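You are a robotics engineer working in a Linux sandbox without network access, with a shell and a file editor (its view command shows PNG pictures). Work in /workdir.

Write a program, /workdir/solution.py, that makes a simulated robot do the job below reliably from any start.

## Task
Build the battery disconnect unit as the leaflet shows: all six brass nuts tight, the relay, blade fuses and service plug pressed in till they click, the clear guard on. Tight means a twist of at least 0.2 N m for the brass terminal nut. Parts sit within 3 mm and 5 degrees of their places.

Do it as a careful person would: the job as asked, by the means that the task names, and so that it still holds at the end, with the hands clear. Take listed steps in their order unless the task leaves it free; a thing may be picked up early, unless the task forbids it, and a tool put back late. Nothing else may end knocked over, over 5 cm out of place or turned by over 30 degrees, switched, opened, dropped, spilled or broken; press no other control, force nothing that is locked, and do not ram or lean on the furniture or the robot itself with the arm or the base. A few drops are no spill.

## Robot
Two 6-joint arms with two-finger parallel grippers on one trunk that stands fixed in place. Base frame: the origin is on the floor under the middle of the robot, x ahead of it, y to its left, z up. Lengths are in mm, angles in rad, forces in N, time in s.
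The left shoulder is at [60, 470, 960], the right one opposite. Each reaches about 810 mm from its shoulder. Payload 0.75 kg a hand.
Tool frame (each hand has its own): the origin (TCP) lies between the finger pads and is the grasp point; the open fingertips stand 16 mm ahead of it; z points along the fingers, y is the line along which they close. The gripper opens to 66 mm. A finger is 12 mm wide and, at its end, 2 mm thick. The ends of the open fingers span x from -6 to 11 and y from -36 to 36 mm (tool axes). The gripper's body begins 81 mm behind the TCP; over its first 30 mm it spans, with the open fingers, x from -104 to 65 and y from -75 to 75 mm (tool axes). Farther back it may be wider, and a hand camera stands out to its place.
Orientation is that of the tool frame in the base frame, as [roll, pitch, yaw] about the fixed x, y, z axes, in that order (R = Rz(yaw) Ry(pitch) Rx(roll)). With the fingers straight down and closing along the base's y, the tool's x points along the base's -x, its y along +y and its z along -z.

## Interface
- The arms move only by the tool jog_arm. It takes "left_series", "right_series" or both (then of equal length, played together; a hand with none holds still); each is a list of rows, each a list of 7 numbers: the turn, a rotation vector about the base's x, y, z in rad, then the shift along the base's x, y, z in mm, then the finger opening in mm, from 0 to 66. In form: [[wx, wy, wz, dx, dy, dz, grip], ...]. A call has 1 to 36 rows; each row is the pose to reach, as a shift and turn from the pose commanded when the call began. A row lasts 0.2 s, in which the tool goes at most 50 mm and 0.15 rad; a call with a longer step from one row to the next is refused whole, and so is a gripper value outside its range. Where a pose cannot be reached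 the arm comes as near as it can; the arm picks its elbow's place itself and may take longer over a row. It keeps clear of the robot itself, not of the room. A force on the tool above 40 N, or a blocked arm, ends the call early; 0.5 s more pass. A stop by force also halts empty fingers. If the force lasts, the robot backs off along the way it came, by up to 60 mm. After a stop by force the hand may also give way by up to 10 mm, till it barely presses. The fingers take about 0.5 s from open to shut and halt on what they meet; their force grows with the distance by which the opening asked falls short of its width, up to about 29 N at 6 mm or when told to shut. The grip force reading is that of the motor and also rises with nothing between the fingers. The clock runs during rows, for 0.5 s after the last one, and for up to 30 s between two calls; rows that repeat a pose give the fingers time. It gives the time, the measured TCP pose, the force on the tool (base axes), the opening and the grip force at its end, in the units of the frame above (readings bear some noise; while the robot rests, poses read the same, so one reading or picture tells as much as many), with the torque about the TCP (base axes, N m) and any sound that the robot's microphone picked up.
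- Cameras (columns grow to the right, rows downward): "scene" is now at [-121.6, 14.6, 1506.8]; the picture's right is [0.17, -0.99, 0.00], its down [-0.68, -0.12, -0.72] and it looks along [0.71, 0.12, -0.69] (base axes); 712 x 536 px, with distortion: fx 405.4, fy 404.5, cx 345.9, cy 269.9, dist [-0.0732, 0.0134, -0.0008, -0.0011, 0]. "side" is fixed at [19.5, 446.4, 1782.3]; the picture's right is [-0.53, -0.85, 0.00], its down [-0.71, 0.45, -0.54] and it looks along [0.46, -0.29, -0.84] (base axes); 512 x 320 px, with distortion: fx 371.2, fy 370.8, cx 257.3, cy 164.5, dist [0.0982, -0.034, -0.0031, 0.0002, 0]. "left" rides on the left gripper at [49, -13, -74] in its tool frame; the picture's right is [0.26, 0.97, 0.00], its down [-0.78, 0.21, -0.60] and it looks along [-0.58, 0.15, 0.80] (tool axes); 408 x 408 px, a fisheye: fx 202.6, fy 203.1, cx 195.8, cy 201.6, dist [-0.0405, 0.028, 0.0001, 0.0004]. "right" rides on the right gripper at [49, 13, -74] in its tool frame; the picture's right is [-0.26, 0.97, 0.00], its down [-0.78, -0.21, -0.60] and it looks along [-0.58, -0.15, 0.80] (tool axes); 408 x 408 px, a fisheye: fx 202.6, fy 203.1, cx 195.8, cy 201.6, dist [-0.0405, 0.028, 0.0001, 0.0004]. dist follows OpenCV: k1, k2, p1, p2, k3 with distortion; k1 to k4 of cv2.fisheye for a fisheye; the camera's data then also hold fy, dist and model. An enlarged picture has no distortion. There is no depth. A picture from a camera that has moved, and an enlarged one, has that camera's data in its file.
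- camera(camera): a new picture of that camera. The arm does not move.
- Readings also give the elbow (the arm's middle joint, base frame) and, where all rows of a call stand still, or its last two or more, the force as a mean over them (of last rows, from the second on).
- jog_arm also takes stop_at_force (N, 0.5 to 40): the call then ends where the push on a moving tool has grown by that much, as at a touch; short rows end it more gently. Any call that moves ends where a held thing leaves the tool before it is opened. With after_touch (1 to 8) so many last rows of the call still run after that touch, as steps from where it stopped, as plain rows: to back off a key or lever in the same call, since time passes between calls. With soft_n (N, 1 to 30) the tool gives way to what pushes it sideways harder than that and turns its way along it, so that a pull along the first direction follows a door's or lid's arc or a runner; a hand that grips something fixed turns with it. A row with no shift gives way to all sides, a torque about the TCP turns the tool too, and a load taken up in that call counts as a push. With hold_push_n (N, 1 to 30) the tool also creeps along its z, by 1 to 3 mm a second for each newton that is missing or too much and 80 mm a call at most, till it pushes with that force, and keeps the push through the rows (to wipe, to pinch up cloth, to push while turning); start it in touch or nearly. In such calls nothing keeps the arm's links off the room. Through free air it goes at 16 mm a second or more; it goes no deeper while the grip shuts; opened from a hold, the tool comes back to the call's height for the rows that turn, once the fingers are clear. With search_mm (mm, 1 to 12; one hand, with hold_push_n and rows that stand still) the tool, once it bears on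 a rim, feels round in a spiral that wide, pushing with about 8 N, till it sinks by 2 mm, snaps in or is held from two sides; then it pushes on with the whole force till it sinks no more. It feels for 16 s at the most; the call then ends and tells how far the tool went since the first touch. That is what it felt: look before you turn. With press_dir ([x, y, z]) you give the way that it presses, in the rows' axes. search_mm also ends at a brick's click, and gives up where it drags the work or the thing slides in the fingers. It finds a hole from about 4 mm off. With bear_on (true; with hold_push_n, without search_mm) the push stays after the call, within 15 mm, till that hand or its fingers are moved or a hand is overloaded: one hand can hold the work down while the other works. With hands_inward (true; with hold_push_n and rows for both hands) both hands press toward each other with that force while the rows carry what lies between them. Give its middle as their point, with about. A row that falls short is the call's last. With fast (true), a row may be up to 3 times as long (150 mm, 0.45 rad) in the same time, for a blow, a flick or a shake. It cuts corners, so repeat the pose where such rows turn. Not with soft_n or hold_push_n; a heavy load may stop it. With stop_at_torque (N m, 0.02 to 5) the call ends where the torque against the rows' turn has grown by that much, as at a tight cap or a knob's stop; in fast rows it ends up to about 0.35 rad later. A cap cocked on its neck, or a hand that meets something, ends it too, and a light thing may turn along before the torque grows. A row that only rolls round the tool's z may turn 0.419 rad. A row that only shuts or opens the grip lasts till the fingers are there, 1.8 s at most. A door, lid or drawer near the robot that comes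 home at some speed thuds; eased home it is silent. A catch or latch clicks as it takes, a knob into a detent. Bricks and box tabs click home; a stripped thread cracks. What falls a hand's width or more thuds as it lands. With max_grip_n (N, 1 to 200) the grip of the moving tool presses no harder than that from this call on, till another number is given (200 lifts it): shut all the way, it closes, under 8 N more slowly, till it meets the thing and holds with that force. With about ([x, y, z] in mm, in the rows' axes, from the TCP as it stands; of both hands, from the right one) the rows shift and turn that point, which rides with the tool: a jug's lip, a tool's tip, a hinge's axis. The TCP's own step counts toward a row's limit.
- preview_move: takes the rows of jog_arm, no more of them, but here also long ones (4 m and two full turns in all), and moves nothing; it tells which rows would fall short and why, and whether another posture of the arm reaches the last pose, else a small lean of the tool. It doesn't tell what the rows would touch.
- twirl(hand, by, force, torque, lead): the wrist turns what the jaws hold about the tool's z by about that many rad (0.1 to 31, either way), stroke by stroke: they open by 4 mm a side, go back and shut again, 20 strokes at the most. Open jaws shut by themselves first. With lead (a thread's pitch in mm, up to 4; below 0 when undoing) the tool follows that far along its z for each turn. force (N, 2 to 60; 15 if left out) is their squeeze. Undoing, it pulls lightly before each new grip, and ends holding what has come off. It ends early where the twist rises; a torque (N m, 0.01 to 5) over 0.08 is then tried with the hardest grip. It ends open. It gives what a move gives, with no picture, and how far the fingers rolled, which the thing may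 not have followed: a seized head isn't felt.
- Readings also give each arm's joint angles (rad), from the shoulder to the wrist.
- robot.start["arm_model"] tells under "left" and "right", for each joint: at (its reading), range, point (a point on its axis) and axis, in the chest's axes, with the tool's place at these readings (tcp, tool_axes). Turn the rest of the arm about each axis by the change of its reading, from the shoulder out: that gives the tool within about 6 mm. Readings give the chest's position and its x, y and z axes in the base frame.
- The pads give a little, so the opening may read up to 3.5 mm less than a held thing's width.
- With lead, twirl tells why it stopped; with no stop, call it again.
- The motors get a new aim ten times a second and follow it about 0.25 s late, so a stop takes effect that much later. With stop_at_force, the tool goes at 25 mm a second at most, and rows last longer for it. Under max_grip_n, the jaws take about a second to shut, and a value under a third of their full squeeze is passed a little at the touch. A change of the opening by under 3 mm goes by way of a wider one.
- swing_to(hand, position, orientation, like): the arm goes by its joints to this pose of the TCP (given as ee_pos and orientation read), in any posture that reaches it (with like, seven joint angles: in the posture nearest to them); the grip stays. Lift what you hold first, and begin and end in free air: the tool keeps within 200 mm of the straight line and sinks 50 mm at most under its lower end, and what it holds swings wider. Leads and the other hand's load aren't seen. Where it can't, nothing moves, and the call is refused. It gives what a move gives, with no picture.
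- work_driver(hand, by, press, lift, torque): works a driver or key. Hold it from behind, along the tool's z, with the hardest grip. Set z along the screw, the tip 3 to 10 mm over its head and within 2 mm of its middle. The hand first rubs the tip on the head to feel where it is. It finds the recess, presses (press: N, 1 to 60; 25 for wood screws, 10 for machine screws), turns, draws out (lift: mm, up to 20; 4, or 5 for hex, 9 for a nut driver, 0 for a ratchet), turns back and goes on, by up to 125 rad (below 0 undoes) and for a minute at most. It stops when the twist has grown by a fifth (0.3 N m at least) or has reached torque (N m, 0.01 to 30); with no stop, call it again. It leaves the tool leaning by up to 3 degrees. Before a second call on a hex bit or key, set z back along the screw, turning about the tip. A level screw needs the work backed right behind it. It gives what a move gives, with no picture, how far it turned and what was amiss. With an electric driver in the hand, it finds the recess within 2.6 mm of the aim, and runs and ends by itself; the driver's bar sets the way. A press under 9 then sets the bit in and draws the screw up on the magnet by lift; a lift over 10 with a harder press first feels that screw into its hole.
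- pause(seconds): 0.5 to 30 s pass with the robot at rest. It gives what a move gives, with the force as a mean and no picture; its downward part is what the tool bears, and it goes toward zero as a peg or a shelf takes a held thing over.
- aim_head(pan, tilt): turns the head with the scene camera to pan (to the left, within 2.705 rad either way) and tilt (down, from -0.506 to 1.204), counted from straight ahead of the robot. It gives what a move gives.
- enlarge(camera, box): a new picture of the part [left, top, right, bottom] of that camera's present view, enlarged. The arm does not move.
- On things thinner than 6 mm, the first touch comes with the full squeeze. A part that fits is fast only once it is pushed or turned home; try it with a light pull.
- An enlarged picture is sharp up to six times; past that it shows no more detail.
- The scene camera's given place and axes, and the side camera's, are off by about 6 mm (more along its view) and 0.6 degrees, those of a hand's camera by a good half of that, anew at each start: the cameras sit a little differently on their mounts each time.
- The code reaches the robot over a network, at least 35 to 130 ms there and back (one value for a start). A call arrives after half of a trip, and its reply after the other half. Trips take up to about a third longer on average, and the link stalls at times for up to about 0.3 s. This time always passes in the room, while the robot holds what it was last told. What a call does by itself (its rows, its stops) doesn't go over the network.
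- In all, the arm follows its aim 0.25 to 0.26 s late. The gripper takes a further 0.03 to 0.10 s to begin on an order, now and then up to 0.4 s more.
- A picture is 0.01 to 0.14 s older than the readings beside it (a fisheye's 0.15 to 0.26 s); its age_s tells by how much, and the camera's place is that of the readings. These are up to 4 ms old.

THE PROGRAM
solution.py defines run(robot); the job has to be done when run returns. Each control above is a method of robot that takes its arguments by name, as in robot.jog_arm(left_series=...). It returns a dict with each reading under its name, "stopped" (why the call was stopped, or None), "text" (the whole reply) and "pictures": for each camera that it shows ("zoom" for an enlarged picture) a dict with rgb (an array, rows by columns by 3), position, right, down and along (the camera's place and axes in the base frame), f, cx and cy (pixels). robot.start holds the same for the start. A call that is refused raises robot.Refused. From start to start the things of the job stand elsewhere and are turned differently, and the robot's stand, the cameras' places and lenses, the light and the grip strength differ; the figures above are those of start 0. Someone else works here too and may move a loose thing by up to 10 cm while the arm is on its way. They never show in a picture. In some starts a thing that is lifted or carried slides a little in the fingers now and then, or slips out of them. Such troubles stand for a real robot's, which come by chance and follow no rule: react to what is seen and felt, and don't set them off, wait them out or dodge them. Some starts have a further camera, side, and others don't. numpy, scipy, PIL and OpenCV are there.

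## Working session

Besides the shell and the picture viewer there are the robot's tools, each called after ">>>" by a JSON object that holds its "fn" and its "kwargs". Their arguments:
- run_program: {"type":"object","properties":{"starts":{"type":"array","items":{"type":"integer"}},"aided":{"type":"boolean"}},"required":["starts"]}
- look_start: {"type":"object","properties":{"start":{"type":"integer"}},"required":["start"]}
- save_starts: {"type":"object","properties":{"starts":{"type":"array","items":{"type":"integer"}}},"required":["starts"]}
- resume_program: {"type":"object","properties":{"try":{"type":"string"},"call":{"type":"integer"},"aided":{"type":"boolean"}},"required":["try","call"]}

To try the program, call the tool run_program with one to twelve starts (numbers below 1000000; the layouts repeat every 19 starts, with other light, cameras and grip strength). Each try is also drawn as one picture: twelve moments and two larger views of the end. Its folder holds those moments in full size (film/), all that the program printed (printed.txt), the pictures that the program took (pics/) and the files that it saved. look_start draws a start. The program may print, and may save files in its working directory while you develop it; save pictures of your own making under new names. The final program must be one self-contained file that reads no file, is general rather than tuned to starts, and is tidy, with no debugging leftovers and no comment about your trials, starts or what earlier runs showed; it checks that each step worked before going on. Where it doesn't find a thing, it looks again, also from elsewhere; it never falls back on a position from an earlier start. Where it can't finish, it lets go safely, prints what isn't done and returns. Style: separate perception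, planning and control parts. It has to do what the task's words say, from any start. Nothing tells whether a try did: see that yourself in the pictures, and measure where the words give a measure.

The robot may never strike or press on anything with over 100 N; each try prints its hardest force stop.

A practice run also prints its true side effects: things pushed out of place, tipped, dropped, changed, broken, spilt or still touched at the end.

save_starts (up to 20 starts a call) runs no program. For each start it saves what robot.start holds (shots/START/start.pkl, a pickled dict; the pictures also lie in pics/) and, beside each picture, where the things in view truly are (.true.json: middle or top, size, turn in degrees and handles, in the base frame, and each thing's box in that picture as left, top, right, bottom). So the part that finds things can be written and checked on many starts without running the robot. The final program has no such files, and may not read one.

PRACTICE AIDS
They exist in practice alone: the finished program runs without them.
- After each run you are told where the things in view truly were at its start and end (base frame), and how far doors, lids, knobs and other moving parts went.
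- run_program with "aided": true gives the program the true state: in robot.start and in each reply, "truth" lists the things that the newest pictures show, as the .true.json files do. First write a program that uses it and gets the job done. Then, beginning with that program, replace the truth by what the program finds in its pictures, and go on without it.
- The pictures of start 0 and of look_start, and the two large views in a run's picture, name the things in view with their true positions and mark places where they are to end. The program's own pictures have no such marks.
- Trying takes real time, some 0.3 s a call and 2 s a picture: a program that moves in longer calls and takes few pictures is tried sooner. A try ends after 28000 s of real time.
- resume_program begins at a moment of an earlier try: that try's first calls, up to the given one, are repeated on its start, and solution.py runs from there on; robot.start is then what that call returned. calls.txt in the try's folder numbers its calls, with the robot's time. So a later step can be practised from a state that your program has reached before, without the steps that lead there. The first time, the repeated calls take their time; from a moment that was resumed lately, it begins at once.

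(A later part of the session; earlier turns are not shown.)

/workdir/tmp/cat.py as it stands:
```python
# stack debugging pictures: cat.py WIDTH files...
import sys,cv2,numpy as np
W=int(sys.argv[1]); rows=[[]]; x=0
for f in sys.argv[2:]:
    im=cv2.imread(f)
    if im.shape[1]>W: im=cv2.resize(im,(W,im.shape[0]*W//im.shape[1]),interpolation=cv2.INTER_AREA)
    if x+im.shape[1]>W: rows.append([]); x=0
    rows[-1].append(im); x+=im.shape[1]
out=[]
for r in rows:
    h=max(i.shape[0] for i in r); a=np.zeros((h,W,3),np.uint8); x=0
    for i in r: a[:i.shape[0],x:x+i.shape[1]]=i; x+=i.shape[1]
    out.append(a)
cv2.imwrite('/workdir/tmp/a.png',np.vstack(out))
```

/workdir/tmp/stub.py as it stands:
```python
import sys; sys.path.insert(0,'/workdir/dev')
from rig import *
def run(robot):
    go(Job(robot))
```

View /workdir/tmp/b.png

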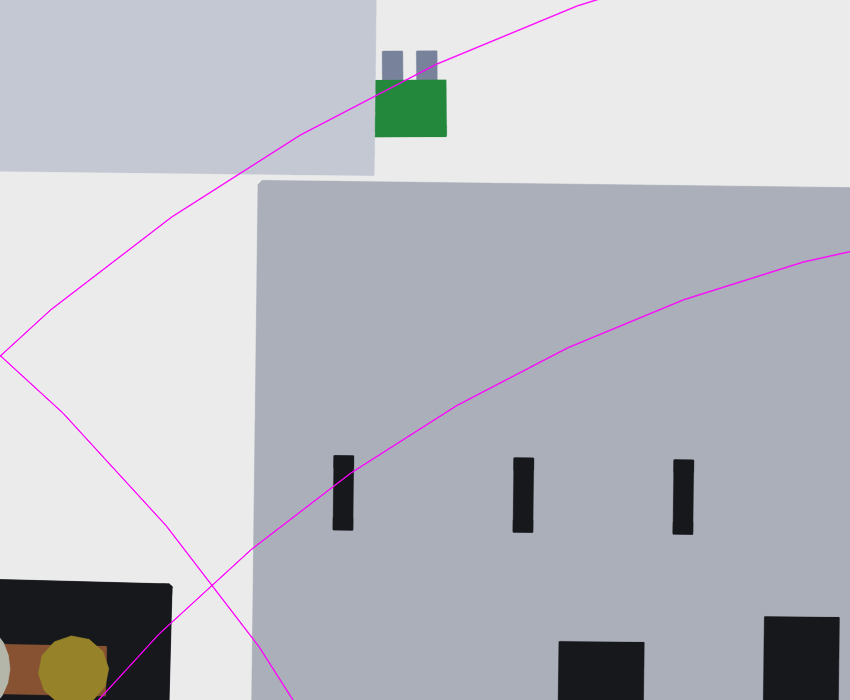

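```bash
cd /workdir; for r in 037 038 040 041 042; do echo "== $r"; grep -v "^ *$" runs/${r}_start16/printed.txt | cut -c1-190 | head -24; ls -la --time-style=full-iso runs/${r}_start16/solution.py runs/${r}_start16/printed.txt | awk '{print $7,$9}'; done; grep -l "def drag" old/*/*.py runs/*/solution.py 2>/dev/null
```

```text
== 037
RESTORE differs 0.30000000000002086
   > 438 follow 7 [  0.26   0.16   0.24  -6.82 -13.29 -32.89  34.  ] pinch [-1.11  2.63 45.06] w 33.9 0.1 [-19.8  18.5  -2.1] None cmd-q [ -72.   -227.18  313.6   171.08 -311.86 -426.75]
   left q 0.64 [ 0.35 -0.24  0.49 -0.44 -0.4  -0.42]
[440 677s c1 f1] strokes left 22 tilt 0 [ 0.75 -0.33  8.47]
   > 441 follow 7 [  0.01   0.     0.01  -0.83   1.1  -35.87  34.  ] pinch [-0.66  2.25 13.2 ] w 33.9 0.2 [ 4.3 -3.7  4.8] None cmd-q [  0.81 -40.68 -53.84   2.4   79.63   4.05]
   > 442 ease 1 [-0.02 -0.02 -0.    4.77 -4.38 14.79 34.  ] pinch [ 0.4  -0.04 18.68] w 33.9 0.1 [-16.3  14.6  -1.4] None cmd-q [  1.01  -7.34  24.1   -1.16 -20.22   2.58]
   > 443 grip 1 [0. 0. 0. 0. 0. 0. 0.] pinch [ 0.55 -1.1  20.21] w 0.0 26.0 [-5.4  5.2  0.3] None cmd-q [  0.01 -15.82  -4.56  -1.63  -5.79   1.92]
the fingers missed the nut
07:47:04.771053937 runs/037_start16/printed.txt
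07:38:58.496979793 runs/037_start16/solution.py
== 038
RESTORE differs 0.30000000000002086
[0.73 0.82 0.96 0.14 1.36 2.87] [  0.   -29.13  -7.01   0.    -0.     0.  ] [ 2.4  -6.86  0.19  2.5   3.6   2.8 ]
appr       [-0.35  0.8  -2.12] q-t [ 0.02 -0.88  8.91 -1.64 -7.25 -0.61] c-t [ 2.4  -6.86  0.19 -2.5  -3.6   2.8 ] [ 6.1 -4.7  4.6]
ease1      [-0.62  1.44 -2.22] q-t [-0.43  0.22  7.17 -1.77 -2.35 -1.43] c-t [  0.   -29.13  -7.01   0.    -0.     0.  ] [-9.6  9.4 -4.4]
grip       [-0.4   0.93  0.08] q-t [-0.    0.16 -0.56 -1.99  5.32  0.07] c-t [  0.   -29.13  -7.01   0.    -0.     0.  ] [-6.6  5.6 -3.5]
open       [-0.33  0.83  0.34] q-t [-0.51 -0.87  0.49 -0.47  3.86 -1.99] c-t [  0.   -29.13  -7.01   0.    -0.     0.  ] [-4.6  5.2 -2. ]
appr       [ 0.06  0.39 -1.72] q-t [ 0.16  1.94  2.21 -2.02 -2.73  2.23] c-t [ 2.4  -6.86  0.19 -2.5  -3.6   2.8 ] [ 5.6 -4.3  5.7]
ease3      [-0.62  1.15 -2.64] q-t [-0.29  2.29  4.7  -1.04 -1.14  1.72] c-t [  0.   -29.13  -7.01   0.    -0.     0.  ] [-7.   5.7 -5.4]
grip       [-0.7   1.15 -2.13] q-t [-0.    3.21  1.23 -1.65  3.26  2.72] c-t [  0.   -29.13  -7.01   0.    -0.     0.  ] [-9.5  8.2 -5.4]
open       [-0.14  0.6  -2.22] q-t [ 0.13  1.26  5.19 -1.95 -4.88  0.9 ] c-t [  0.   -29.13  -7.01   0.    -0.     0.  ] [ 0.7 -0.7 -3.7]
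appr       [-0.66 -0.46 -1.84] q-t [ 0.65  5.54 -4.19  2.28  3.48  0.47] c-t [ 2.4  -6.86  0.19  2.5  -3.6   2.8 ] [-1.9  2.9  3.4]
ease6      [-0.43  0.25 -2.09] q-t [-0.02  5.88 -3.94  0.77  4.63  0.31] c-t [  0.   -29.13  -7.01   0.    -0.     0.  ] [-6.3  7.  -3.7]
grip       [ 0.17  0.19 -1.61] q-t [ 0.39  3.91 -1.88 -2.35  0.55  0.95] c-t [  0.   -29.13  -7.01   0.    -0.     0.  ] [ 7.  -5.6 -2.2]
open       [ 0.17  0.09 -1.41] q-t [ 0.53  4.02 -2.77 -2.37  1.31  1.19] c-t [  0.   -29.13  -7.01   0.    -0.     0.  ] [-0.3 -0.6 -3. ]
appr       [-0.39 -1.22  0.97] q-t [ 1.42 -0.16 -3.03  1.8   1.2   4.13] c-t [ 2.4  -6.86  0.19  2.5  -3.6   2.8 ] [ 3.6 -3.1  6.2]
ease12     [-0.15 -0.4  -1.07] q-t [ 0.86  4.27 -4.43 -0.43  2.79  4.29] c-t [  0.   -29.13  -7.01   0.    -0.     0.  ] [ 2.3 -2.  -1.8]
grip       [-0.15 -0.4  -0.97] q-t [ 0.86  4.17 -4.58 -0.44  3.04  4.32] c-t [  0.   -29.13  -7.01   0.    -0.     0.  ] [ 1.7 -2.1 -1.3]
open       [-0.07 -0.41 -0.78] q-t [ 0.58  2.55 -2.17  0.12  0.38  3.56] c-t [  0.   -29.13  -7.01   0.    -0.     0.  ] [ 2.1 -1.3 -1.8]
appr       [-0.05 -0.81  0.42] q-t [ 1.11  3.24 -7.55 -0.03  5.63 -0.21] c-t [ 2.4  -6.86  0.19  2.5  -3.6  -2.8 ] [ 4.7 -3.   5. ]
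ease1      [-0.44 -0.29 -0.97] q-t [ 1.09  3.2  -2.75 -0.43  2.56  1.46] c-t [  0.   -29.13  -7.01   0.    -0.     0.  ] [ 2.1 -2.  -1.7]
grip       [-0.36 -0.3  -0.88] q-t [ 0.8   1.68 -0.19  0.14 -0.35  0.66] c-t [  0.   -29.13  -7.01   0.    -0.     0.  ] [ 1.3 -1.9 -1.1]
open       [-0.26 -0.3  -0.68] q-t [ 0.68  1.83 -1.14  0.12  0.47  0.65] c-t [  0.   -29.13  -7.01   0.    -0.     0.  ] [ 0.6 -2.4 -2.4]
appr       [ 0.11 -1.23  1.19] q-t [ 1.07  0.86 -5.7   1.04  2.33 -0.92] c-t [ 2.4  -6.86  0.19  2.5  -3.6  -2.8 ] [ 3.3 -2.8  5.3]
ease6      [0.07 0.19 0.07] q-t [ 0.34  0.51 -1.21 -1.9   1.75 -2.06] c-t [  0.   -29.13  -7.01   0.    -0.     0.  ] [-6.2  5.1 -2.6]
08:14:39.384224649 runs/038_start16/printed.txt
08:14:06.881661822 runs/038_start16/solution.py
== 040
RESTORE differs 0.31622776601680197
True [ 705.1  -147.72  742.64] None
Traceback (most recent call last):
  File "solution.py", line 7, in run
    w.drag(t); print(t.middle())
    ~~~~~~^^^
  File "/workdir/src/j_skills.py", line 131, in drag
    arm, T, way = self.planner.drag(thing)
                  ~~~~~~~~~~~~~~~~~^^^^^^^
  File "/workdir/src/i_planning.py", line 246, in drag
    raise Trouble(f"no hand can get at the {thing.kind.name}")
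g_control.Trouble: no hand can get at the green blade fuse
09:21:24.033854823 runs/040_start16/printed.txt
09:19:53.556349511 runs/040_start16/solution.py
== 041
RESTORE differs 0.31622776601680197
True [ 705.16 -146.91  742.59] None
aside contactor
[85 140s c5 f2] take contactor right off 1.2 0.4 tilt 53 up 0.0
   at grasp [-0.98 -0.18 -0.4  -0.03  0.3  -0.28] width 41.5 41.4 33.7
   held q 0.52 [-0.78  0.03  0.48 -0.04 -0.48  0.83]
   held q 0.54 [-0.09  0.09  0.11  0.12 -0.08  0.2 ]
   left q 0.51 [ 1.44 -0.63 -0.61  0.02 -0.9   0.21]
[100 169s c6 f5] dragged [ 30.   -51.96   0.  ] [0.76 0.38 0.32] [ 17.72 -32.16  -7.22] [-32.6   3.4  19.2]
   miss glide back_off [ 0.04  2.08  2.2   0.2  -0.33  0.44] q [ 0.37  1.06  0.93  0.36  0.41 -0.45] dq [  1.25  -2.38   0.27  15.59  -2.33 -18.85] way [-1. -1.  1. -1.  1.  1.] F [ 27.2   8
[ 705.24 -145.54  743.44]
Traceback (most recent call last):
  File "solution.py", line 13, in run
    m=w.planner.aside(t,(),()); w.carry_out(m); print(t.middle())
                                ~~~~~~~~~~~^^^
  File "/workdir/src/k_job.py", line 102, in carry_out
    arm, thing = move.arm, move.thing
                 ^^^^^^^^
AttributeError: 'NoneType' object has no attribute 'arm'
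09:22:56.717859254 runs/041_start16/printed.txt
09:21:59.026303766 runs/041_start16/solution.py
== 042
RESTORE differs 0.31622776601680197
[82 134s c3 f1] take contactor right off 0.9 0.4 tilt 53 up 0.0
   at grasp [-0.28 -0.29 -0.71  0.1   0.2  -0.18] width 41.8 41.4 33.0
   held q 0.52 [-0.48 -0.33  0.46  0.74 -0.31  0.79]
   held q 0.55 [-0.12  0.22 -0.17 -0.45 -0.22 -0.2 ]
   miss glide set_down [-1.71 -0.33 -2.54 -0.21  0.26 -0.05] q [ 0.19  0.87  1.42 -1.42  0.51  1.84] dq [ 0.95  2.32  4.6  -4.74  2.88  4.39] way [-1.  1. -1. -1. -1.  1.] F [-16.1  -2.2   6
   left q 0.51 [ 1.02 -0.74 -1.26  0.31 -0.99  0.19]
at [ 704.88 -147.28  742.82] [-1.   -0.02  0.05]
7.9 13.9
[95 154s c5 f5] take green blade fuse right off 0.8 1.2 tilt 44 up 1.0
   at grasp [ 0.31  0.54  1.29  0.1  -0.2  -0.12] width 0.2 7.9 26.1
Trouble: the fingers did not close on the green blade fuse.
[97 158s c5 f5] trouble
   chassis q 0.61 [-0.   -0.05 -0.02]
   shows yellow blade fuse 0.38
at [ 705.57 -147.11  742.53] [-1.   -0.02  0.03]
7.9 13.9
[123 177s c10 f8] take green blade fuse right off 10.9 11.8 tilt 44 up 1.0
at [ 694.66 -147.79  742.59] [-0.97 -0.22  0.03]
7.9 13.9
[126 180s c11 f9] take green blade fuse right off 0.8 0.8 tilt 45 up 0.5
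   at grasp [ 0.33  0.27  1.11  0.04 -0.23  0.09] width 0.0 7.9 25.5
Trouble: the fingers did not close on the green blade fuse.
[128 185s c11 f9] trouble
09:27:39.077872752 runs/042_start16/printed.txt
09:25:56.402337753 runs/042_start16/solution.py
old/src_041/i_planning.py
old/src_041/j_skills.py
```

```bash
cd /workdir; ./py tmp/cat.py 1300 runs/043_start35/f136_inspect.jpg runs/042_start16/f005_inspect.jpg runs/042_start16/f008_inspect.jpg shots/16/pics/000_right.png shots/16/pics/000_side.png
```

```text
(no output)
```

View /workdir/tmp/a.png

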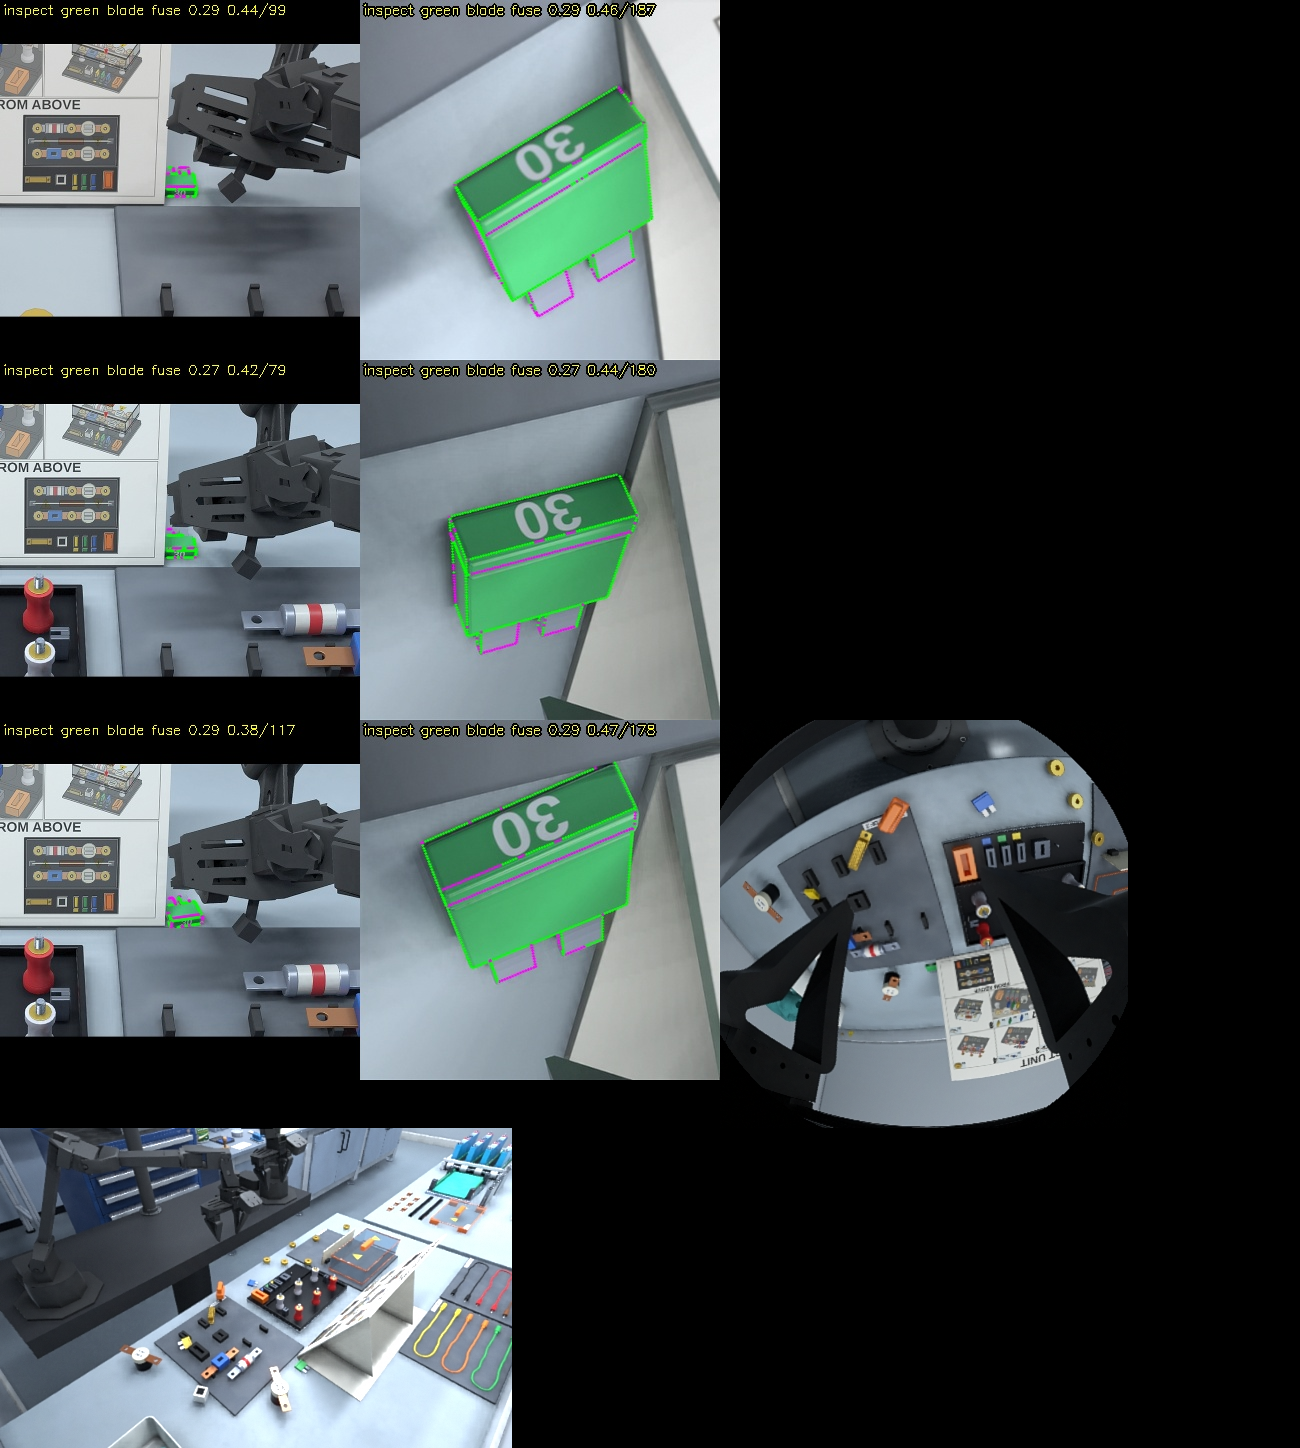

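```bash
cd /workdir; cp solution.py old/solution_047.py; cp -r src old/src_047; cp tmp/stub.py solution.py; rm -rf runs/03[0-5]_*/pics runs/02*/pics
```

```text
(no output)
```

>>> {"fn": "run_program", "kwargs": {"starts": [112,113,114,115,116,117,118,119,120,121]}}

```text
start 112: the program ran to its end; ended at 856 s after 1094 calls; force stops 0; side effects: none; picture: runs/047_start112/film.png
truly, at the start (base frame, mm): disconnect unit chassis middle [603.0, -25.0, 778.0], turned -90.0 degrees; contactor middle [703.0, -262.0, 773.0], turned -90.0 degrees; contactor middle [778.0, -374.0, 765.0], turned 71.0 degrees; main fuse middle [566.0, -239.0, 761.0], turned -51.0 degrees; current sensor middle [678.0, -493.0, 751.0], turned -175.0 degrees; barrier plate middle [569.0, 280.0, 780.0], turned -90.0 degrees; precharge resistor middle [465.0, -127.0, 749.0], turned 83.0 degrees; clear touch guard middle [693.0, 372.0, 795.0], turned -101.0 degrees; brass terminal nut middle [392.0, 262.0, 748.0], turned 102.0 degrees; brass terminal nut middle [479.0, 485.0, 748.0], turned 59.0 degrees; brass terminal nut middle [408.0, 184.0, 748.0], turned -154.0 degrees; brass terminal nut middle [423.0, 17.0, 748.0], turned 0.0 degrees; brass terminal nut middle [459.0, 322.0, 756.0], turned 159.0 degrees; brass terminal nut middle [521.0, 305.0, 756.0], turned -150.0 degrees; precharge relay middle [427.0, -389.0, 766.0], turned -172.0 degrees; yellow blade fuse middle [585.0, -428.0, 764.0], turned -26.0 degrees
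truly, at the end (base frame, mm): disconnect unit chassis middle [603.0, -25.0, 778.0], turned -90.0 degrees; contactor middle [703.0, -262.0, 773.0], turned -90.0 degrees; contactor middle [778.0, -374.0, 765.0], turned 71.0 degrees; main fuse middle [566.0, -239.0, 761.0], turned -51.0 degrees; current sensor middle [678.0, -493.0, 751.0], turned -175.0 degrees; barrier plate middle [569.0, 280.0, 780.0], turned -90.0 degrees; precharge resistor middle [465.0, -126.0, 749.0], turned 81.0 degrees; clear touch guard middle [693.0, 372.0, 795.0], turned -101.0 degrees; brass terminal nut middle [392.0, 262.0, 748.0], turned 102.0 degrees; brass terminal nut middle [479.0, 485.0, 748.0], turned 59.0 degrees; brass terminal nut middle [448.0, -225.0, 756.0], turned -146.0 degrees; brass terminal nut middle [510.0, -525.0, 748.0], turned 15.0 degrees; brass terminal nut middle [459.0, 322.0, 756.0], turned 159.0 degrees; brass terminal nut middle [521.0, 305.0, 756.0], turned -150.0 degrees; precharge relay middle [427.0, -389.0, 766.0], turned -172.0 degrees; yellow blade fuse middle [585.0, -428.0, 764.0], turned -26.0 degrees

start 113: the program ran to its end; ended at 1920 s after 1095 calls; force stops 0; side effects: none; picture: runs/047_start113/film.png
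truly, at the start (base frame, mm): disconnect unit chassis middle [509.0, 77.0, 778.0], turned -88.0 degrees; contactor middle [603.0, -162.0, 773.0], turned -90.0 degrees; contactor middle [534.0, -384.0, 770.0], turned -157.0 degrees; main fuse middle [439.0, -171.0, 762.0], turned 87.0 degrees; current sensor middle [691.0, -343.0, 751.0], turned -98.0 degrees; barrier plate middle [469.0, 380.0, 780.0], turned -90.0 degrees; precharge resistor middle [300.0, -170.0, 749.0], turned -107.0 degrees; clear touch guard middle [617.0, 447.0, 793.0], turned 100.0 degrees; brass terminal nut middle [388.0, 530.0, 749.0], turned 180.0 degrees; brass terminal nut middle [328.0, 380.0, 756.0], turned -78.0 degrees; brass terminal nut middle [426.0, 360.0, 756.0], turned 127.0 degrees; brass terminal nut middle [331.0, 145.0, 748.0], turned 97.0 degrees; brass terminal nut middle [411.0, 466.0, 756.0], turned 121.0 degrees; brass terminal nut middle [465.0, 596.0, 748.0], turned 171.0 degrees; precharge relay middle [361.0, 70.0, 758.0], turned -162.0 degrees; yellow blade fuse middle [431.0, -269.0, 752.0], turned 10.0 degrees
truly, at the end (base frame, mm): disconnect unit chassis middle [391.0, 77.0, 778.0], turned -88.0 degrees; contactor middle [465.0, 33.0, 781.0], turned -88.0 degrees; contactor middle [392.0, 31.0, 781.0], turned -88.0 degrees; main fuse middle [462.0, 126.0, 805.0], turned 92.0 degrees; current sensor middle [389.0, 126.0, 808.0], turned -89.0 degrees; barrier plate middle [427.0, 78.0, 788.0], turned -88.0 degrees; precharge resistor middle [313.0, 167.0, 765.0], turned -87.0 degrees; clear touch guard middle [427.0, 78.0, 803.0], turned 92.0 degrees; brass terminal nut middle [387.0, 172.0, 814.0], turned 126.0 degrees; brass terminal nut middle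 [391.0, 77.0, 814.0], turned 97.0 degrees; brass terminal nut middle [466.0, -15.0, 811.0], turned 13.0 degrees; brass terminal nut middle [394.0, -18.0, 811.0], turned -13.0 degrees; brass terminal nut middle [463.0, 80.0, 814.0], turned 103.0 degrees; brass terminal nut middle [459.0, 175.0, 814.0], turned 150.0 degrees; precharge relay middle [315.0, 101.0, 780.0], turned -88.0 degrees; yellow blade fuse middle [316.0, 61.0, 777.0], turned 93.0 degrees

start 114: the program ran to its end; ended at 3060 s after 1699 calls; force stops 1, the hardest at 40 N; side effects: none; picture: runs/047_start114/film.png
truly, at the start (base frame, mm): disconnect unit chassis middle [588.0, 76.0, 778.0], turned -88.0 degrees; contactor middle [703.0, -162.0, 773.0], turned -90.0 degrees; contactor middle [703.0, -298.0, 773.0], turned -90.0 degrees; main fuse middle [566.0, -408.0, 753.0], turned 20.0 degrees; current sensor middle [628.0, -298.0, 768.0], turned -90.0 degrees; barrier plate middle [569.0, 380.0, 780.0], turned -90.0 degrees; precharge resistor middle [428.0, -198.0, 757.0], turned -83.0 degrees; clear touch guard middle [676.0, 380.0, 795.0], turned -90.0 degrees; brass terminal nut middle [552.0, 531.0, 751.0], turned -10.0 degrees; brass terminal nut middle [473.0, 260.0, 756.0], turned 155.0 degrees; brass terminal nut middle [412.0, 151.0, 748.0], turned -79.0 degrees; brass terminal nut middle [465.0, 530.0, 749.0], turned -82.0 degrees; brass terminal nut middle [398.0, 313.0, 748.0], turned 39.0 degrees; brass terminal nut middle [417.0, 553.0, 748.0], turned -175.0 degrees; precharge relay middle [764.0, -340.0, 758.0], turned -170.0 degrees; yellow blade fuse middle [421.0, -279.0, 752.0], turned 0.0 degrees
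truly, at the end (base frame, mm): disconnect unit chassis middle [484.0, 69.0, 778.0], turned -90.0 degrees; contactor middle [483.0, 22.0, 781.0], turned -90.0 degrees; contactor middle [557.0, 22.0, 781.0], turned -90.0 degrees; main fuse middle [557.0, 116.0, 805.0], turned -91.0 degrees; current sensor middle [484.0, 117.0, 808.0], turned -91.0 degrees; barrier plate middle [520.0, 70.0, 788.0], turned -90.0 degrees; precharge resistor middle [410.0, 162.0, 765.0], turned 90.0 degrees; clear touch guard middle [520.0, 69.0, 803.0], turned -90.0 degrees; brass terminal nut middle [557.0, 164.0, 814.0], turned -171.0 degrees; brass terminal nut middle [556.0, -26.0, 811.0], turned 70.0 degrees; brass terminal nut middle [556.0, 69.0, 814.0], turned -144.0 degrees; brass terminal nut middle [484.0, 69.0, 814.0], turned 111.0 degrees; brass terminal nut middle [484.0, -26.0, 811.0], turned 141.0 degrees; brass terminal nut middle [485.0, 164.0, 814.0], turned -161.0 degrees; precharge relay middle [410.0, 96.0, 780.0], turned -90.0 degrees; yellow blade fuse middle [410.0, 56.0, 777.0], turned 90.0 degrees

start 115: the program ran to its end; ended at 2505 s after 1355 calls; force stops 15, the hardest at 40 N; side effects: none; picture: runs/047_start115/film.png
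truly, at the start (base frame, mm): disconnect unit chassis middle [553.0, 25.0, 778.0], turned -90.0 degrees; contactor middle [676.0, -234.0, 773.0], turned 5.0 degrees; contactor middle [719.0, -348.0, 770.0], turned -47.0 degrees; main fuse middle [578.0, -212.0, 764.0], turned -90.0 degrees; current sensor middle [551.0, -433.0, 756.0], turned -21.0 degrees; barrier plate middle [519.0, 330.0, 780.0], turned -90.0 degrees; precharge resistor middle [376.0, -33.0, 749.0], turned -5.0 degrees; clear touch guard middle [626.0, 330.0, 795.0], turned -90.0 degrees; brass terminal nut middle [388.0, 321.0, 756.0], turned -89.0 degrees; brass terminal nut middle [407.0, 451.0, 756.0], turned -44.0 degrees; brass terminal nut middle [404.0, 45.0, 748.0], turned 108.0 degrees; brass terminal nut middle [469.0, 211.0, 756.0], turned -11.0 degrees; brass terminal nut middle [374.0, 124.0, 748.0], turned 178.0 degrees; brass terminal nut middle [342.0, 177.0, 748.0], turned -172.0 degrees; precharge relay middle [363.0, -357.0, 758.0], turned 112.0 degrees; yellow blade fuse middle [521.0, -185.0, 752.0], turned -170.0 degrees
truly, at the end (base frame, mm): disconnect unit chassis middle [435.0, 25.0, 778.0], turned -90.0 degrees; contactor middle [508.0, -22.0, 781.0], turned 90.0 degrees; contactor middle [436.0, -22.0, 781.0], turned 90.0 degrees; main fuse middle [508.0, 72.0, 805.0], turned 90.0 degrees; current sensor middle [436.0, 73.0, 808.0], turned 90.0 degrees; barrier plate middle [470.0, 25.0, 788.0], turned -90.0 degrees; precharge resistor middle [360.0, 117.0, 765.0], turned -90.0 degrees; clear touch guard middle [472.0, 25.0, 803.0], turned -90.0 degrees; brass terminal nut middle [435.0, 25.0, 814.0], turned 31.0 degrees; brass terminal nut middle [435.0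, 120.0, 814.0], turned 98.0 degrees; brass terminal nut middle [435.0, -70.0, 811.0], turned 97.0 degrees; brass terminal nut middle [507.0, -70.0, 811.0], turned -98.0 degrees; brass terminal nut middle [507.0, 120.0, 814.0], turned 155.0 degrees; brass terminal nut middle [507.0, 25.0, 814.0], turned -118.0 degrees; precharge relay middle [360.0, 51.0, 780.0], turned -90.0 degrees; yellow blade fuse middle [360.0, 11.0, 777.0], turned -90.0 degrees

start 116: the program ran to its end; ended at 1835 s after 1069 calls; force stops 0; side effects: none; picture: runs/047_start116/film.png
truly, at the start (base frame, mm): disconnect unit chassis middle [510.0, 15.0, 778.0], turned -92.0 degrees; contactor middle [603.0, -212.0, 773.0], turned -90.0 degrees; contactor middle [616.0, -401.0, 773.0], turned 73.0 degrees; main fuse middle [702.0, -281.0, 753.0], turned 160.0 degrees; current sensor middle [528.0, -348.0, 768.0], turned -90.0 degrees; barrier plate middle [469.0, 330.0, 780.0], turned -90.0 degrees; precharge resistor middle [441.0, -486.0, 749.0], turned -177.0 degrees; clear touch guard middle [576.0, 330.0, 795.0], turned -90.0 degrees; brass terminal nut middle [437.0, 485.0, 752.0], turned 175.0 degrees; brass terminal nut middle [346.0, 329.0, 756.0], turned -54.0 degrees; brass terminal nut middle [298.0, 158.0, 748.0], turned 90.0 degrees; brass terminal nut middle [358.0, 441.0, 756.0], turned -45.0 degrees; brass terminal nut middle [307.0, 264.0, 748.0], turned -117.0 degrees; brass terminal nut middle [341.0, 57.0, 748.0], turned 94.0 degrees; precharge relay middle [345.0, -315.0, 766.0], turned -125.0 degrees; yellow blade fuse middle [364.0, -411.0, 752.0], turned -99.0 degrees
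truly, at the end (base frame, mm): disconnect unit chassis middle [389.0, 17.0, 778.0], turned -93.0 degrees; contactor middle [386.0, -30.0, 781.0], turned -93.0 degrees; contactor middle [458.0, -35.0, 781.0], turned 87.0 degrees; main fuse middle [463.0, 60.0, 805.0], turned -93.0 degrees; current sensor middle [391.0, 65.0, 808.0], turned 87.0 degrees; barrier plate middle [425.0, 15.0, 788.0], turned -93.0 degrees; precharge resistor middle [319.0, 113.0, 765.0], turned 87.0 degrees; clear touch guard middle [425.0, 15.0, 803.0], turned -93.0 degrees; brass terminal nut middle [466.0, 108.0, 814.0], turned -145.0 degrees; brass terminal nut middle [389.0, 17.0, 814.0], turned 63.0 degrees; brass terminal nut middle [461.0, 13.0, 814.0], turned -1.0 degrees; brass terminal nut middle [394.0, 111.0, 814.0], turned 101.0 degrees; brass terminal nut middle [384.0, -78.0, 811.0], turned 4.0 degrees; brass terminal nut middle [456.0, -82.0, 811.0], turned -146.0 degrees; precharge relay middle [316.0, 46.0, 780.0], turned 87.0 degrees; yellow blade fuse middle [314.0, 6.0, 778.0], turned -93.0 degrees

start 117: the program ran to its end; ended at 1417 s after 776 calls; force stops 1, the hardest at 40 N; side effects: none; picture: runs/047_start117/film.png
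truly, at the start (base frame, mm): disconnect unit chassis middle [503.0, -25.0, 778.0], turned -90.0 degrees; contactor middle [531.0, -545.0, 765.0], turned 8.0 degrees; contactor middle [619.0, -373.0, 773.0], turned -65.0 degrees; main fuse middle [561.0, -238.0, 761.0], turned 20.0 degrees; current sensor middle [497.0, -373.0, 761.0], turned -70.0 degrees; barrier plate middle [469.0, 280.0, 780.0], turned -90.0 degrees; precharge resistor middle [303.0, -146.0, 749.0], turned -61.0 degrees; clear touch guard middle [604.0, 347.0, 794.0], turned 94.0 degrees; brass terminal nut middle [598.0, 146.0, 756.0], turned 90.0 degrees; brass terminal nut middle [397.0, 416.0, 756.0], turned 45.0 degrees; brass terminal nut middle [323.0, 75.0, 748.0], turned -105.0 degrees; brass terminal nut middle [313.0, 446.0, 748.0], turned 29.0 degrees; brass terminal nut middle [327.0, 298.0, 756.0], turned -26.0 degrees; brass terminal nut middle [312.0, 246.0, 749.0], turned 100.0 degrees; precharge relay middle [357.0, -39.0, 758.0], turned -113.0 degrees; yellow blade fuse middle [416.0, -489.0, 747.0], turned -93.0 degrees
truly, at the end (base frame, mm): disconnect unit chassis middle [400.0, -25.0, 778.0], turned -81.0 degrees; contactor middle [407.0, -72.0, 781.0], turned -81.0 degrees; contactor middle [478.0, -61.0, 781.0], turned 99.0 degrees; main fuse middle [464.0, 32.0, 805.0], turned 100.0 degrees; current sensor middle [392.0, 22.0, 808.0], turned -81.0 degrees; barrier plate middle [469.0, 280.0, 780.0], turned -90.0 degrees; precharge resistor middle [409.0, -566.0, 749.0], turned 135.0 degrees; clear touch guard middle [604.0, 347.0, 794.0], turned 94.0 degrees; brass terminal nut middle [451.0, -28.0, 768.0], turned -81.0 degrees; brass terminal nut middle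 [456.0, 80.0, 814.0], turned 83.0 degrees; brass terminal nut middle [447.0, -245.0, 756.0], turned 150.0 degrees; brass terminal nut middle [313.0, 446.0, 748.0], turned 29.0 degrees; brass terminal nut middle [425.0, -38.0, 764.0], turned -158.0 degrees; brass terminal nut middle [312.0, 246.0, 749.0], turned 100.0 degrees; precharge relay middle [347.0, -526.0, 758.0], turned -54.0 degrees; yellow blade fuse middle [417.0, -489.0, 747.0], turned -90.0 degrees

start 118: the program ran to its end; ended at 2030 s after 1178 calls; force stops 0; side effects: none; picture: runs/047_start118/film.png
truly, at the start (base frame, mm): disconnect unit chassis middle [492.0, -27.0, 778.0], turned -90.0 degrees; contactor middle [603.0, -262.0, 773.0], turned -90.0 degrees; contactor middle [705.0, -360.0, 765.0], turned -53.0 degrees; main fuse middle [528.0, -262.0, 764.0], turned -90.0 degrees; current sensor middle [361.0, -455.0, 759.0], turned -179.0 degrees; barrier plate middle [469.0, 280.0, 780.0], turned -90.0 degrees; precharge resistor middle [351.0, -80.0, 749.0], turned 99.0 degrees; clear touch guard middle [656.0, 312.0, 795.0], turned 156.0 degrees; brass terminal nut middle [310.0, 168.0, 749.0], turned 11.0 degrees; brass terminal nut middle [426.0, 182.0, 756.0], turned 160.0 degrees; brass terminal nut middle [294.0, 246.0, 748.0], turned 121.0 degrees; brass terminal nut middle [319.0, 16.0, 748.0], turned 157.0 degrees; brass terminal nut middle [300.0, 335.0, 752.0], turned 92.0 degrees; brass terminal nut middle [523.0, 172.0, 756.0], turned -82.0 degrees; precharge relay middle [373.0, -294.0, 763.0], turned 52.0 degrees; yellow blade fuse middle [532.0, -494.0, 744.0], turned 129.0 degrees
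truly, at the end (base frame, mm): disconnect unit chassis middle [386.0, -29.0, 778.0], turned -89.0 degrees; contactor middle [387.0, -76.0, 781.0], turned -88.0 degrees; contactor middle [459.0, -76.0, 781.0], turned 91.0 degrees; main fuse middle [458.0, 19.0, 805.0], turned -89.0 degrees; current sensor middle [385.0, 18.0, 808.0], turned 91.0 degrees; barrier plate middle [422.0, -28.0, 788.0], turned -89.0 degrees; precharge resistor middle [310.0, 61.0, 765.0], turned 92.0 degrees; clear touch guard middle [423.0, -28.0, 803.0], turned 91.0 degrees; brass terminal nut middle [388.0, -124.0, 811.0], turned 35.0 degrees; brass terminal nut middle [456.0, 67.0, 814.0], turned -54.0 degrees; brass terminal nut middle [386.0, -29.0, 814.0], turned 127.0 degrees; brass terminal nut middle [460.0, -122.0, 811.0], turned -138.0 degrees; brass terminal nut middle [384.0, 66.0, 814.0], turned 98.0 degrees; brass terminal nut middle [458.0, -28.0, 814.0], turned -52.0 degrees; precharge relay middle [311.0, -4.0, 780.0], turned -89.0 degrees; yellow blade fuse middle [312.0, -44.0, 777.0], turned -89.0 degrees

start 119: the program ran to its end; ended at 2311 s after 1261 calls; force stops 0; side effects: none; picture: runs/047_start119/film.png
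truly, at the start (base frame, mm): disconnect unit chassis middle [553.0, -25.0, 778.0], turned -90.0 degrees; contactor middle [579.0, -536.0, 765.0], turned -145.0 degrees; contactor middle [653.0, -398.0, 773.0], turned -90.0 degrees; main fuse middle [741.0, -410.0, 753.0], turned -84.0 degrees; current sensor middle [398.0, -468.0, 759.0], turned -31.0 degrees; barrier plate middle [519.0, 280.0, 780.0], turned -90.0 degrees; precharge resistor middle [384.0, 20.0, 749.0], turned 146.0 degrees; clear touch guard middle [689.0, 342.0, 795.0], turned -6.0 degrees; brass terminal nut middle [362.0, 287.0, 749.0], turned 106.0 degrees; brass terminal nut middle [356.0, 87.0, 748.0], turned -146.0 degrees; brass terminal nut middle [375.0, 435.0, 752.0], turned 27.0 degrees; brass terminal nut middle [330.0, 160.0, 748.0], turned -45.0 degrees; brass terminal nut middle [467.0, 153.0, 756.0], turned 146.0 degrees; brass terminal nut middle [616.0, 224.0, 756.0], turned 64.0 degrees; precharge relay middle [651.0, -293.0, 766.0], turned -157.0 degrees; yellow blade fuse middle [546.0, -244.0, 752.0], turned -133.0 degrees
truly, at the end (base frame, mm): disconnect unit chassis middle [434.0, -25.0, 778.0], turned -90.0 degrees; contactor middle [435.0, -73.0, 781.0], turned -90.0 degrees; contactor middle [507.0, -72.0, 781.0], turned -89.0 degrees; main fuse middle [507.0, 22.0, 805.0], turned 90.0 degrees; current sensor middle [435.0, 21.0, 808.0], turned -90.0 degrees; barrier plate middle [470.0, -26.0, 788.0], turned -90.0 degrees; precharge resistor middle [359.0, 67.0, 765.0], turned 90.0 degrees; clear touch guard middle [471.0, -26.0, 803.0], turned -90.0 degrees; brass terminal nut middle [434.0, -25.0, 814.0], turned 7.0 degrees; brass terminal nut middle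 [506.0, -25.0, 814.0], turned -151.0 degrees; brass terminal nut middle [506.0, 70.0, 814.0], turned -174.0 degrees; brass terminal nut middle [434.0, -120.0, 811.0], turned -172.0 degrees; brass terminal nut middle [506.0, -120.0, 811.0], turned 93.0 degrees; brass terminal nut middle [434.0, 70.0, 814.0], turned 151.0 degrees; precharge relay middle [359.0, 0.0, 780.0], turned -90.0 degrees; yellow blade fuse middle [359.0, -40.0, 777.0], turned -90.0 degrees

start 120: the program ran to its end; ended at 2229 s after 1249 calls; force stops 1, the hardest at 40 N; side effects: none; picture: runs/047_start120/film.png
truly, at the start (base frame, mm): disconnect unit chassis middle [499.0, 23.0, 778.0], turned -94.0 degrees; contactor middle [603.0, -212.0, 773.0], turned -90.0 degrees; contactor middle [646.0, -371.0, 773.0], turned 105.0 degrees; main fuse middle [528.0, -212.0, 764.0], turned -90.0 degrees; current sensor middle [528.0, -348.0, 768.0], turned -90.0 degrees; barrier plate middle [469.0, 330.0, 780.0], turned -90.0 degrees; precharge resistor middle [381.0, -473.0, 749.0], turned 73.0 degrees; clear touch guard middle [627.0, 395.0, 794.0], turned -107.0 degrees; brass terminal nut middle [423.0, 211.0, 756.0], turned 89.0 degrees; brass terminal nut middle [405.0, 264.0, 756.0], turned -102.0 degrees; brass terminal nut middle [313.0, 220.0, 749.0], turned 1.0 degrees; brass terminal nut middle [299.0, 432.0, 748.0], turned 57.0 degrees; brass terminal nut middle [429.0, 340.0, 756.0], turned -108.0 degrees; brass terminal nut middle [341.0, 13.0, 748.0], turned -129.0 degrees; precharge relay middle [372.0, -310.0, 766.0], turned 173.0 degrees; yellow blade fuse middle [434.0, -195.0, 752.0], turned -20.0 degrees
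truly, at the end (base frame, mm): disconnect unit chassis middle [393.0, 31.0, 778.0], turned -94.0 degrees; contactor middle [391.0, -16.0, 781.0], turned -94.0 degrees; contactor middle [462.0, -21.0, 781.0], turned 86.0 degrees; main fuse middle [469.0, 73.0, 805.0], turned -94.0 degrees; current sensor middle [396.0, 78.0, 808.0], turned -93.0 degrees; barrier plate middle [429.0, 28.0, 788.0], turned -94.0 degrees; precharge resistor middle [325.0, 128.0, 765.0], turned 87.0 degrees; clear touch guard middle [430.0, 29.0, 803.0], turned 86.0 degrees; brass terminal nut middle [465.0, 26.0, 814.0], turned -31.0 degrees; brass terminal nut middle [393.0, 31.0, 814.0], turned 4.0 degrees; brass terminal nut middle [387.0, -64.0, 811.0], turned 96.0 degrees; brass terminal nut middle [400.0, 126.0, 814.0], turned -92.0 degrees; brass terminal nut middle [472.0, 121.0, 814.0], turned 153.0 degrees; brass terminal nut middle [459.0, -68.0, 811.0], turned -172.0 degrees; precharge relay middle [320.0, 62.0, 780.0], turned -94.0 degrees; yellow blade fuse middle [318.0, 22.0, 777.0], turned 87.0 degrees

start 121: the program ran to its end; ended at 2054 s after 1196 calls; force stops 0; side effects: none; picture: runs/047_start121/film.png
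truly, at the start (base frame, mm): disconnect unit chassis middle [498.0, 76.0, 778.0], turned -90.0 degrees; contactor middle [603.0, -162.0, 773.0], turned -90.0 degrees; contactor middle [444.0, -358.0, 773.0], turned -76.0 degrees; main fuse middle [633.0, -361.0, 761.0], turned 18.0 degrees; current sensor middle [669.0, -226.0, 755.0], turned -97.0 degrees; barrier plate middle [469.0, 380.0, 780.0], turned -90.0 degrees; precharge resistor middle [342.0, 108.0, 749.0], turned 75.0 degrees; clear touch guard middle [576.0, 380.0, 795.0], turned -90.0 degrees; brass terminal nut middle [329.0, 183.0, 748.0], turned 71.0 degrees; brass terminal nut middle [293.0, 348.0, 748.0], turned 146.0 degrees; brass terminal nut middle [351.0, 320.0, 756.0], turned 117.0 degrees; brass terminal nut middle [389.0, 542.0, 752.0], turned 7.0 degrees; brass terminal nut middle [356.0, 256.0, 756.0], turned -75.0 degrees; brass terminal nut middle [338.0, 416.0, 756.0], turned 61.0 degrees; precharge relay middle [351.0, -12.0, 758.0], turned 72.0 degrees; yellow blade fuse middle [580.0, -252.0, 752.0], turned 170.0 degrees
truly, at the end (base frame, mm): disconnect unit chassis middle [385.0, 77.0, 778.0], turned -91.0 degrees; contactor middle [457.0, 29.0, 781.0], turned -91.0 degrees; contactor middle [384.0, 29.0, 781.0], turned 89.0 degrees; main fuse middle [457.0, 123.0, 805.0], turned -92.0 degrees; current sensor middle [386.0, 125.0, 808.0], turned -91.0 degrees; barrier plate middle [421.0, 76.0, 788.0], turned -91.0 degrees; precharge resistor middle [312.0, 170.0, 765.0], turned -91.0 degrees; clear touch guard middle [421.0, 75.0, 803.0], turned -91.0 degrees; brass terminal nut middle [457.0, 75.0, 814.0], turned 63.0 degrees; brass terminal nut middle [385.0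, 77.0, 814.0], turned -112.0 degrees; brass terminal nut middle [383.0, -18.0, 811.0], turned -116.0 degrees; brass terminal nut middle [459.0, 170.0, 814.0], turned 154.0 degrees; brass terminal nut middle [455.0, -19.0, 811.0], turned 116.0 degrees; brass terminal nut middle [387.0, 172.0, 814.0], turned -113.0 degrees; precharge relay middle [311.0, 104.0, 780.0], turned -91.0 degrees; yellow blade fuse middle [309.0, 64.0, 777.0], turned 89.0 degrees
```

```bash
cd /workdir; for s in $(seq 112 121); do echo "== $s"; grep -E "Trouble|Giving|Not done|is built|CRASH" runs/047_start$s/printed.txt | cut -c1-130; done; cut -c1-170 runs/047_start112/printed.txt | head -70
```

```text
== 112
Trouble: the resistor slipped from the right hand.
Trouble: the chassis is not yet within reach.
Trouble: the chassis is not yet within reach.
Trouble: the chassis is not yet within reach.
Trouble: the chassis is not yet within reach.
Trouble: the chassis is not yet within reach.
Trouble: the chassis is not yet within reach.
Trouble: the chassis is not yet within reach.
Giving up: the step failed again and again.
Not done: chassis, back contactor, front contactor, main fuse, current sensor, back left nut, back left nut tight, back middle nut
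== 113
The disconnect unit is built.
== 114
Trouble: the nut slipped from the left hand.
Trouble: the right hand did not get to where it was sent.
Trouble: the front left nut did not get tight.
Trouble: the relay has to be taken anew, to go in a quarter turn round.
The disconnect unit is built.
== 115
Trouble: the right arm was stopped: stopped in row 4 (right hand): the force on the tool passed its limit at 40 N (the readings ar
Trouble: the right hand did not get to where it was sent.
Trouble: the main fuse slipped from the left hand.
Trouble: the service plug slipped from the right hand.
Trouble: the fingers did not close on the service plug.
The disconnect unit is built.
== 116
Trouble: the relay has to be taken anew, to go in a quarter turn round.
The disconnect unit is built.
== 117
Trouble: the right hand did not get to where it was sent.
Trouble: the back left nut did not get tight.
Trouble: the nut is not where it was left.
Trouble: the nut is not where it was left.
Trouble: there is no way to get the back middle nut into its place.
Trouble: there is no way to get the back middle nut into its place.
Trouble: there is no way to get the back middle nut into its place.
Trouble: there is no way to get the back middle nut into its place.
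Trouble: there is no way to get the back middle nut into its place.
Trouble: there is no way to get the back middle nut into its place.
Giving up: the step failed again and again.
Not done: back middle nut, back middle nut tight, back right nut, back right nut tight, front left nut, front left nut tight, fron
== 118
Trouble: the nut is not where it was.
Trouble: the resistor does not sit in its place.
The disconnect unit is built.
== 119
Trouble: the contactor is not where it was.
Trouble: the left hand did not get to where it was sent.
The disconnect unit is built.
== 120
Trouble: the nut slipped from the left hand.
Trouble: the front left nut did not get tight.
Trouble: the left hand did not get to where it was sent.
The disconnect unit is built.
== 121
Trouble: the main fuse slipped from the left hand.
Trouble: the green blade fuse does not sit in its place.
The disconnect unit is built.
[51 80s c27 f0] calibrated 9 [1.53 0.58 0.34 0.95 0.47 0.44 0.5  0.49 0.39]
[79 134s c30 f0] calibrated 9 [0.88 0.12 0.27 0.33 0.23 0.32 0.12 0.25 0.11]
[80 138s c30 f0] == chassis
[82 147s c33 f1] take nut right off 0.9 1.2 tilt 22 up 0.0
   at grasp [-0.1   0.15 -0.56 -0.1   0.24 -0.13] width 26.1 26.8 19.8
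   held q 0.68 [-1.5   0.02  0.52  0.57 -1.76  0.26]
   held q 0.67 [-0.17  0.02  0.14 -0.47 -0.37  0.06]
   left q 0.66 [ 0.31  0.35  0.23 -0.01 -0.08 -0.09]
[99 182s c35 f5] take resistor right off 0.2 0.6 tilt 7 up 0.0
   at grasp [-0.16 -0.66 -0.69 -0.14  0.08 -0.17] width 15.0 15.8 19.9
Trouble: the resistor slipped from the right hand.
[102 188s c35 f5] trouble
   chassis q 0.61 [-0.13  0.12 -0.01]
   shows resistor 0.42
[131 223s c43 f9] take green blade fuse right off 0.5 0.7 tilt 4 up 0.0
   at grasp [-0.83  0.23 -0.92 -0.04  0.05  0.28] width 28.5 28.7 20.0
   held q 0.48 [-0.8  -0.35  1.18  1.1   0.79  0.74]
   held q 0.48 [-0.06  0.3  -0.78 -0.64 -1.63 -0.65]
   left q 0.56 [-0.29  0.54 -2.02  1.31  2.62  0.13]
[147 255s c50 f13] take nut left off 0.6 0.4 tilt 22 up 0.0
   at grasp [ 0.12 -0.33 -0.15 -0.08 -0.06  0.13] width 25.1 26.8 19.6
   held q 0.70 [-0.3   0.04 -0.1   0.03 -0.73 -0.41]
   held q 0.73 [ 0.22  0.02 -0.   -0.03  0.8   0.03]
   left q 0.71 [-0.28 -0.11  0.5  -0.31  0.57  0.08]
[162 294s c52 f17] take nut right off 1.3 1.2 tilt 23 up 0.0
   at grasp [-0.41 -0.62 -0.87 -0.11 -0.02  0.08] width 25.3 26.8 20.3
   held q 0.68 [-0.99  0.15 -0.5   0.22 -2.64  0.22]
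   held q 0.59 [ 0.72  0.01  0.21  2.05  0.77 -4.97]
   left q 0.65 [ 0.05  0.29 -0.36 -0.57  0.22  3.96]
   shows resistor 0.41
   shows resistor 0.41
   shows resistor 0.41
   shows resistor 0.41
   shows resistor 0.41
   shows resistor 0.41
Trouble: the chassis is not yet within reach.
[290 327s c108 f26] trouble
   chassis q 0.60 [-0.01 -0.01 -0.  ]
   shows resistor 0.41
   shows resistor 0.41
   shows resistor 0.41
   shows resistor 0.41
   shows resistor 0.41
   shows resistor 0.41
   shows resistor 0.41
Trouble: the chassis is not yet within reach.
[424 327s c171 f34] trouble
   chassis q 0.60 [ 0. -0. -0.]
   shows resistor 0.41
   shows resistor 0.41
   shows resistor 0.42
   shows resistor 0.41
   shows resistor 0.41
   shows resistor 0.41
   shows resistor 0.41
Trouble: the chassis is not yet within reach.
[558 327s c234 f42] trouble
   chassis q 0.60 [-0.  0.  0.]
   shows resistor 0.41
   shows resistor 0.41
   shows resistor 0.41
   shows resistor 0.41
   shows resistor 0.41
   shows resistor 0.41
   shows resistor 0.41
Trouble: the chassis is not yet within reach.
[692 327s c298 f50] trouble
   chassis q 0.60 [-0. -0. -0.]
   shows resistor 0.42
   shows resistor 0.41
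```

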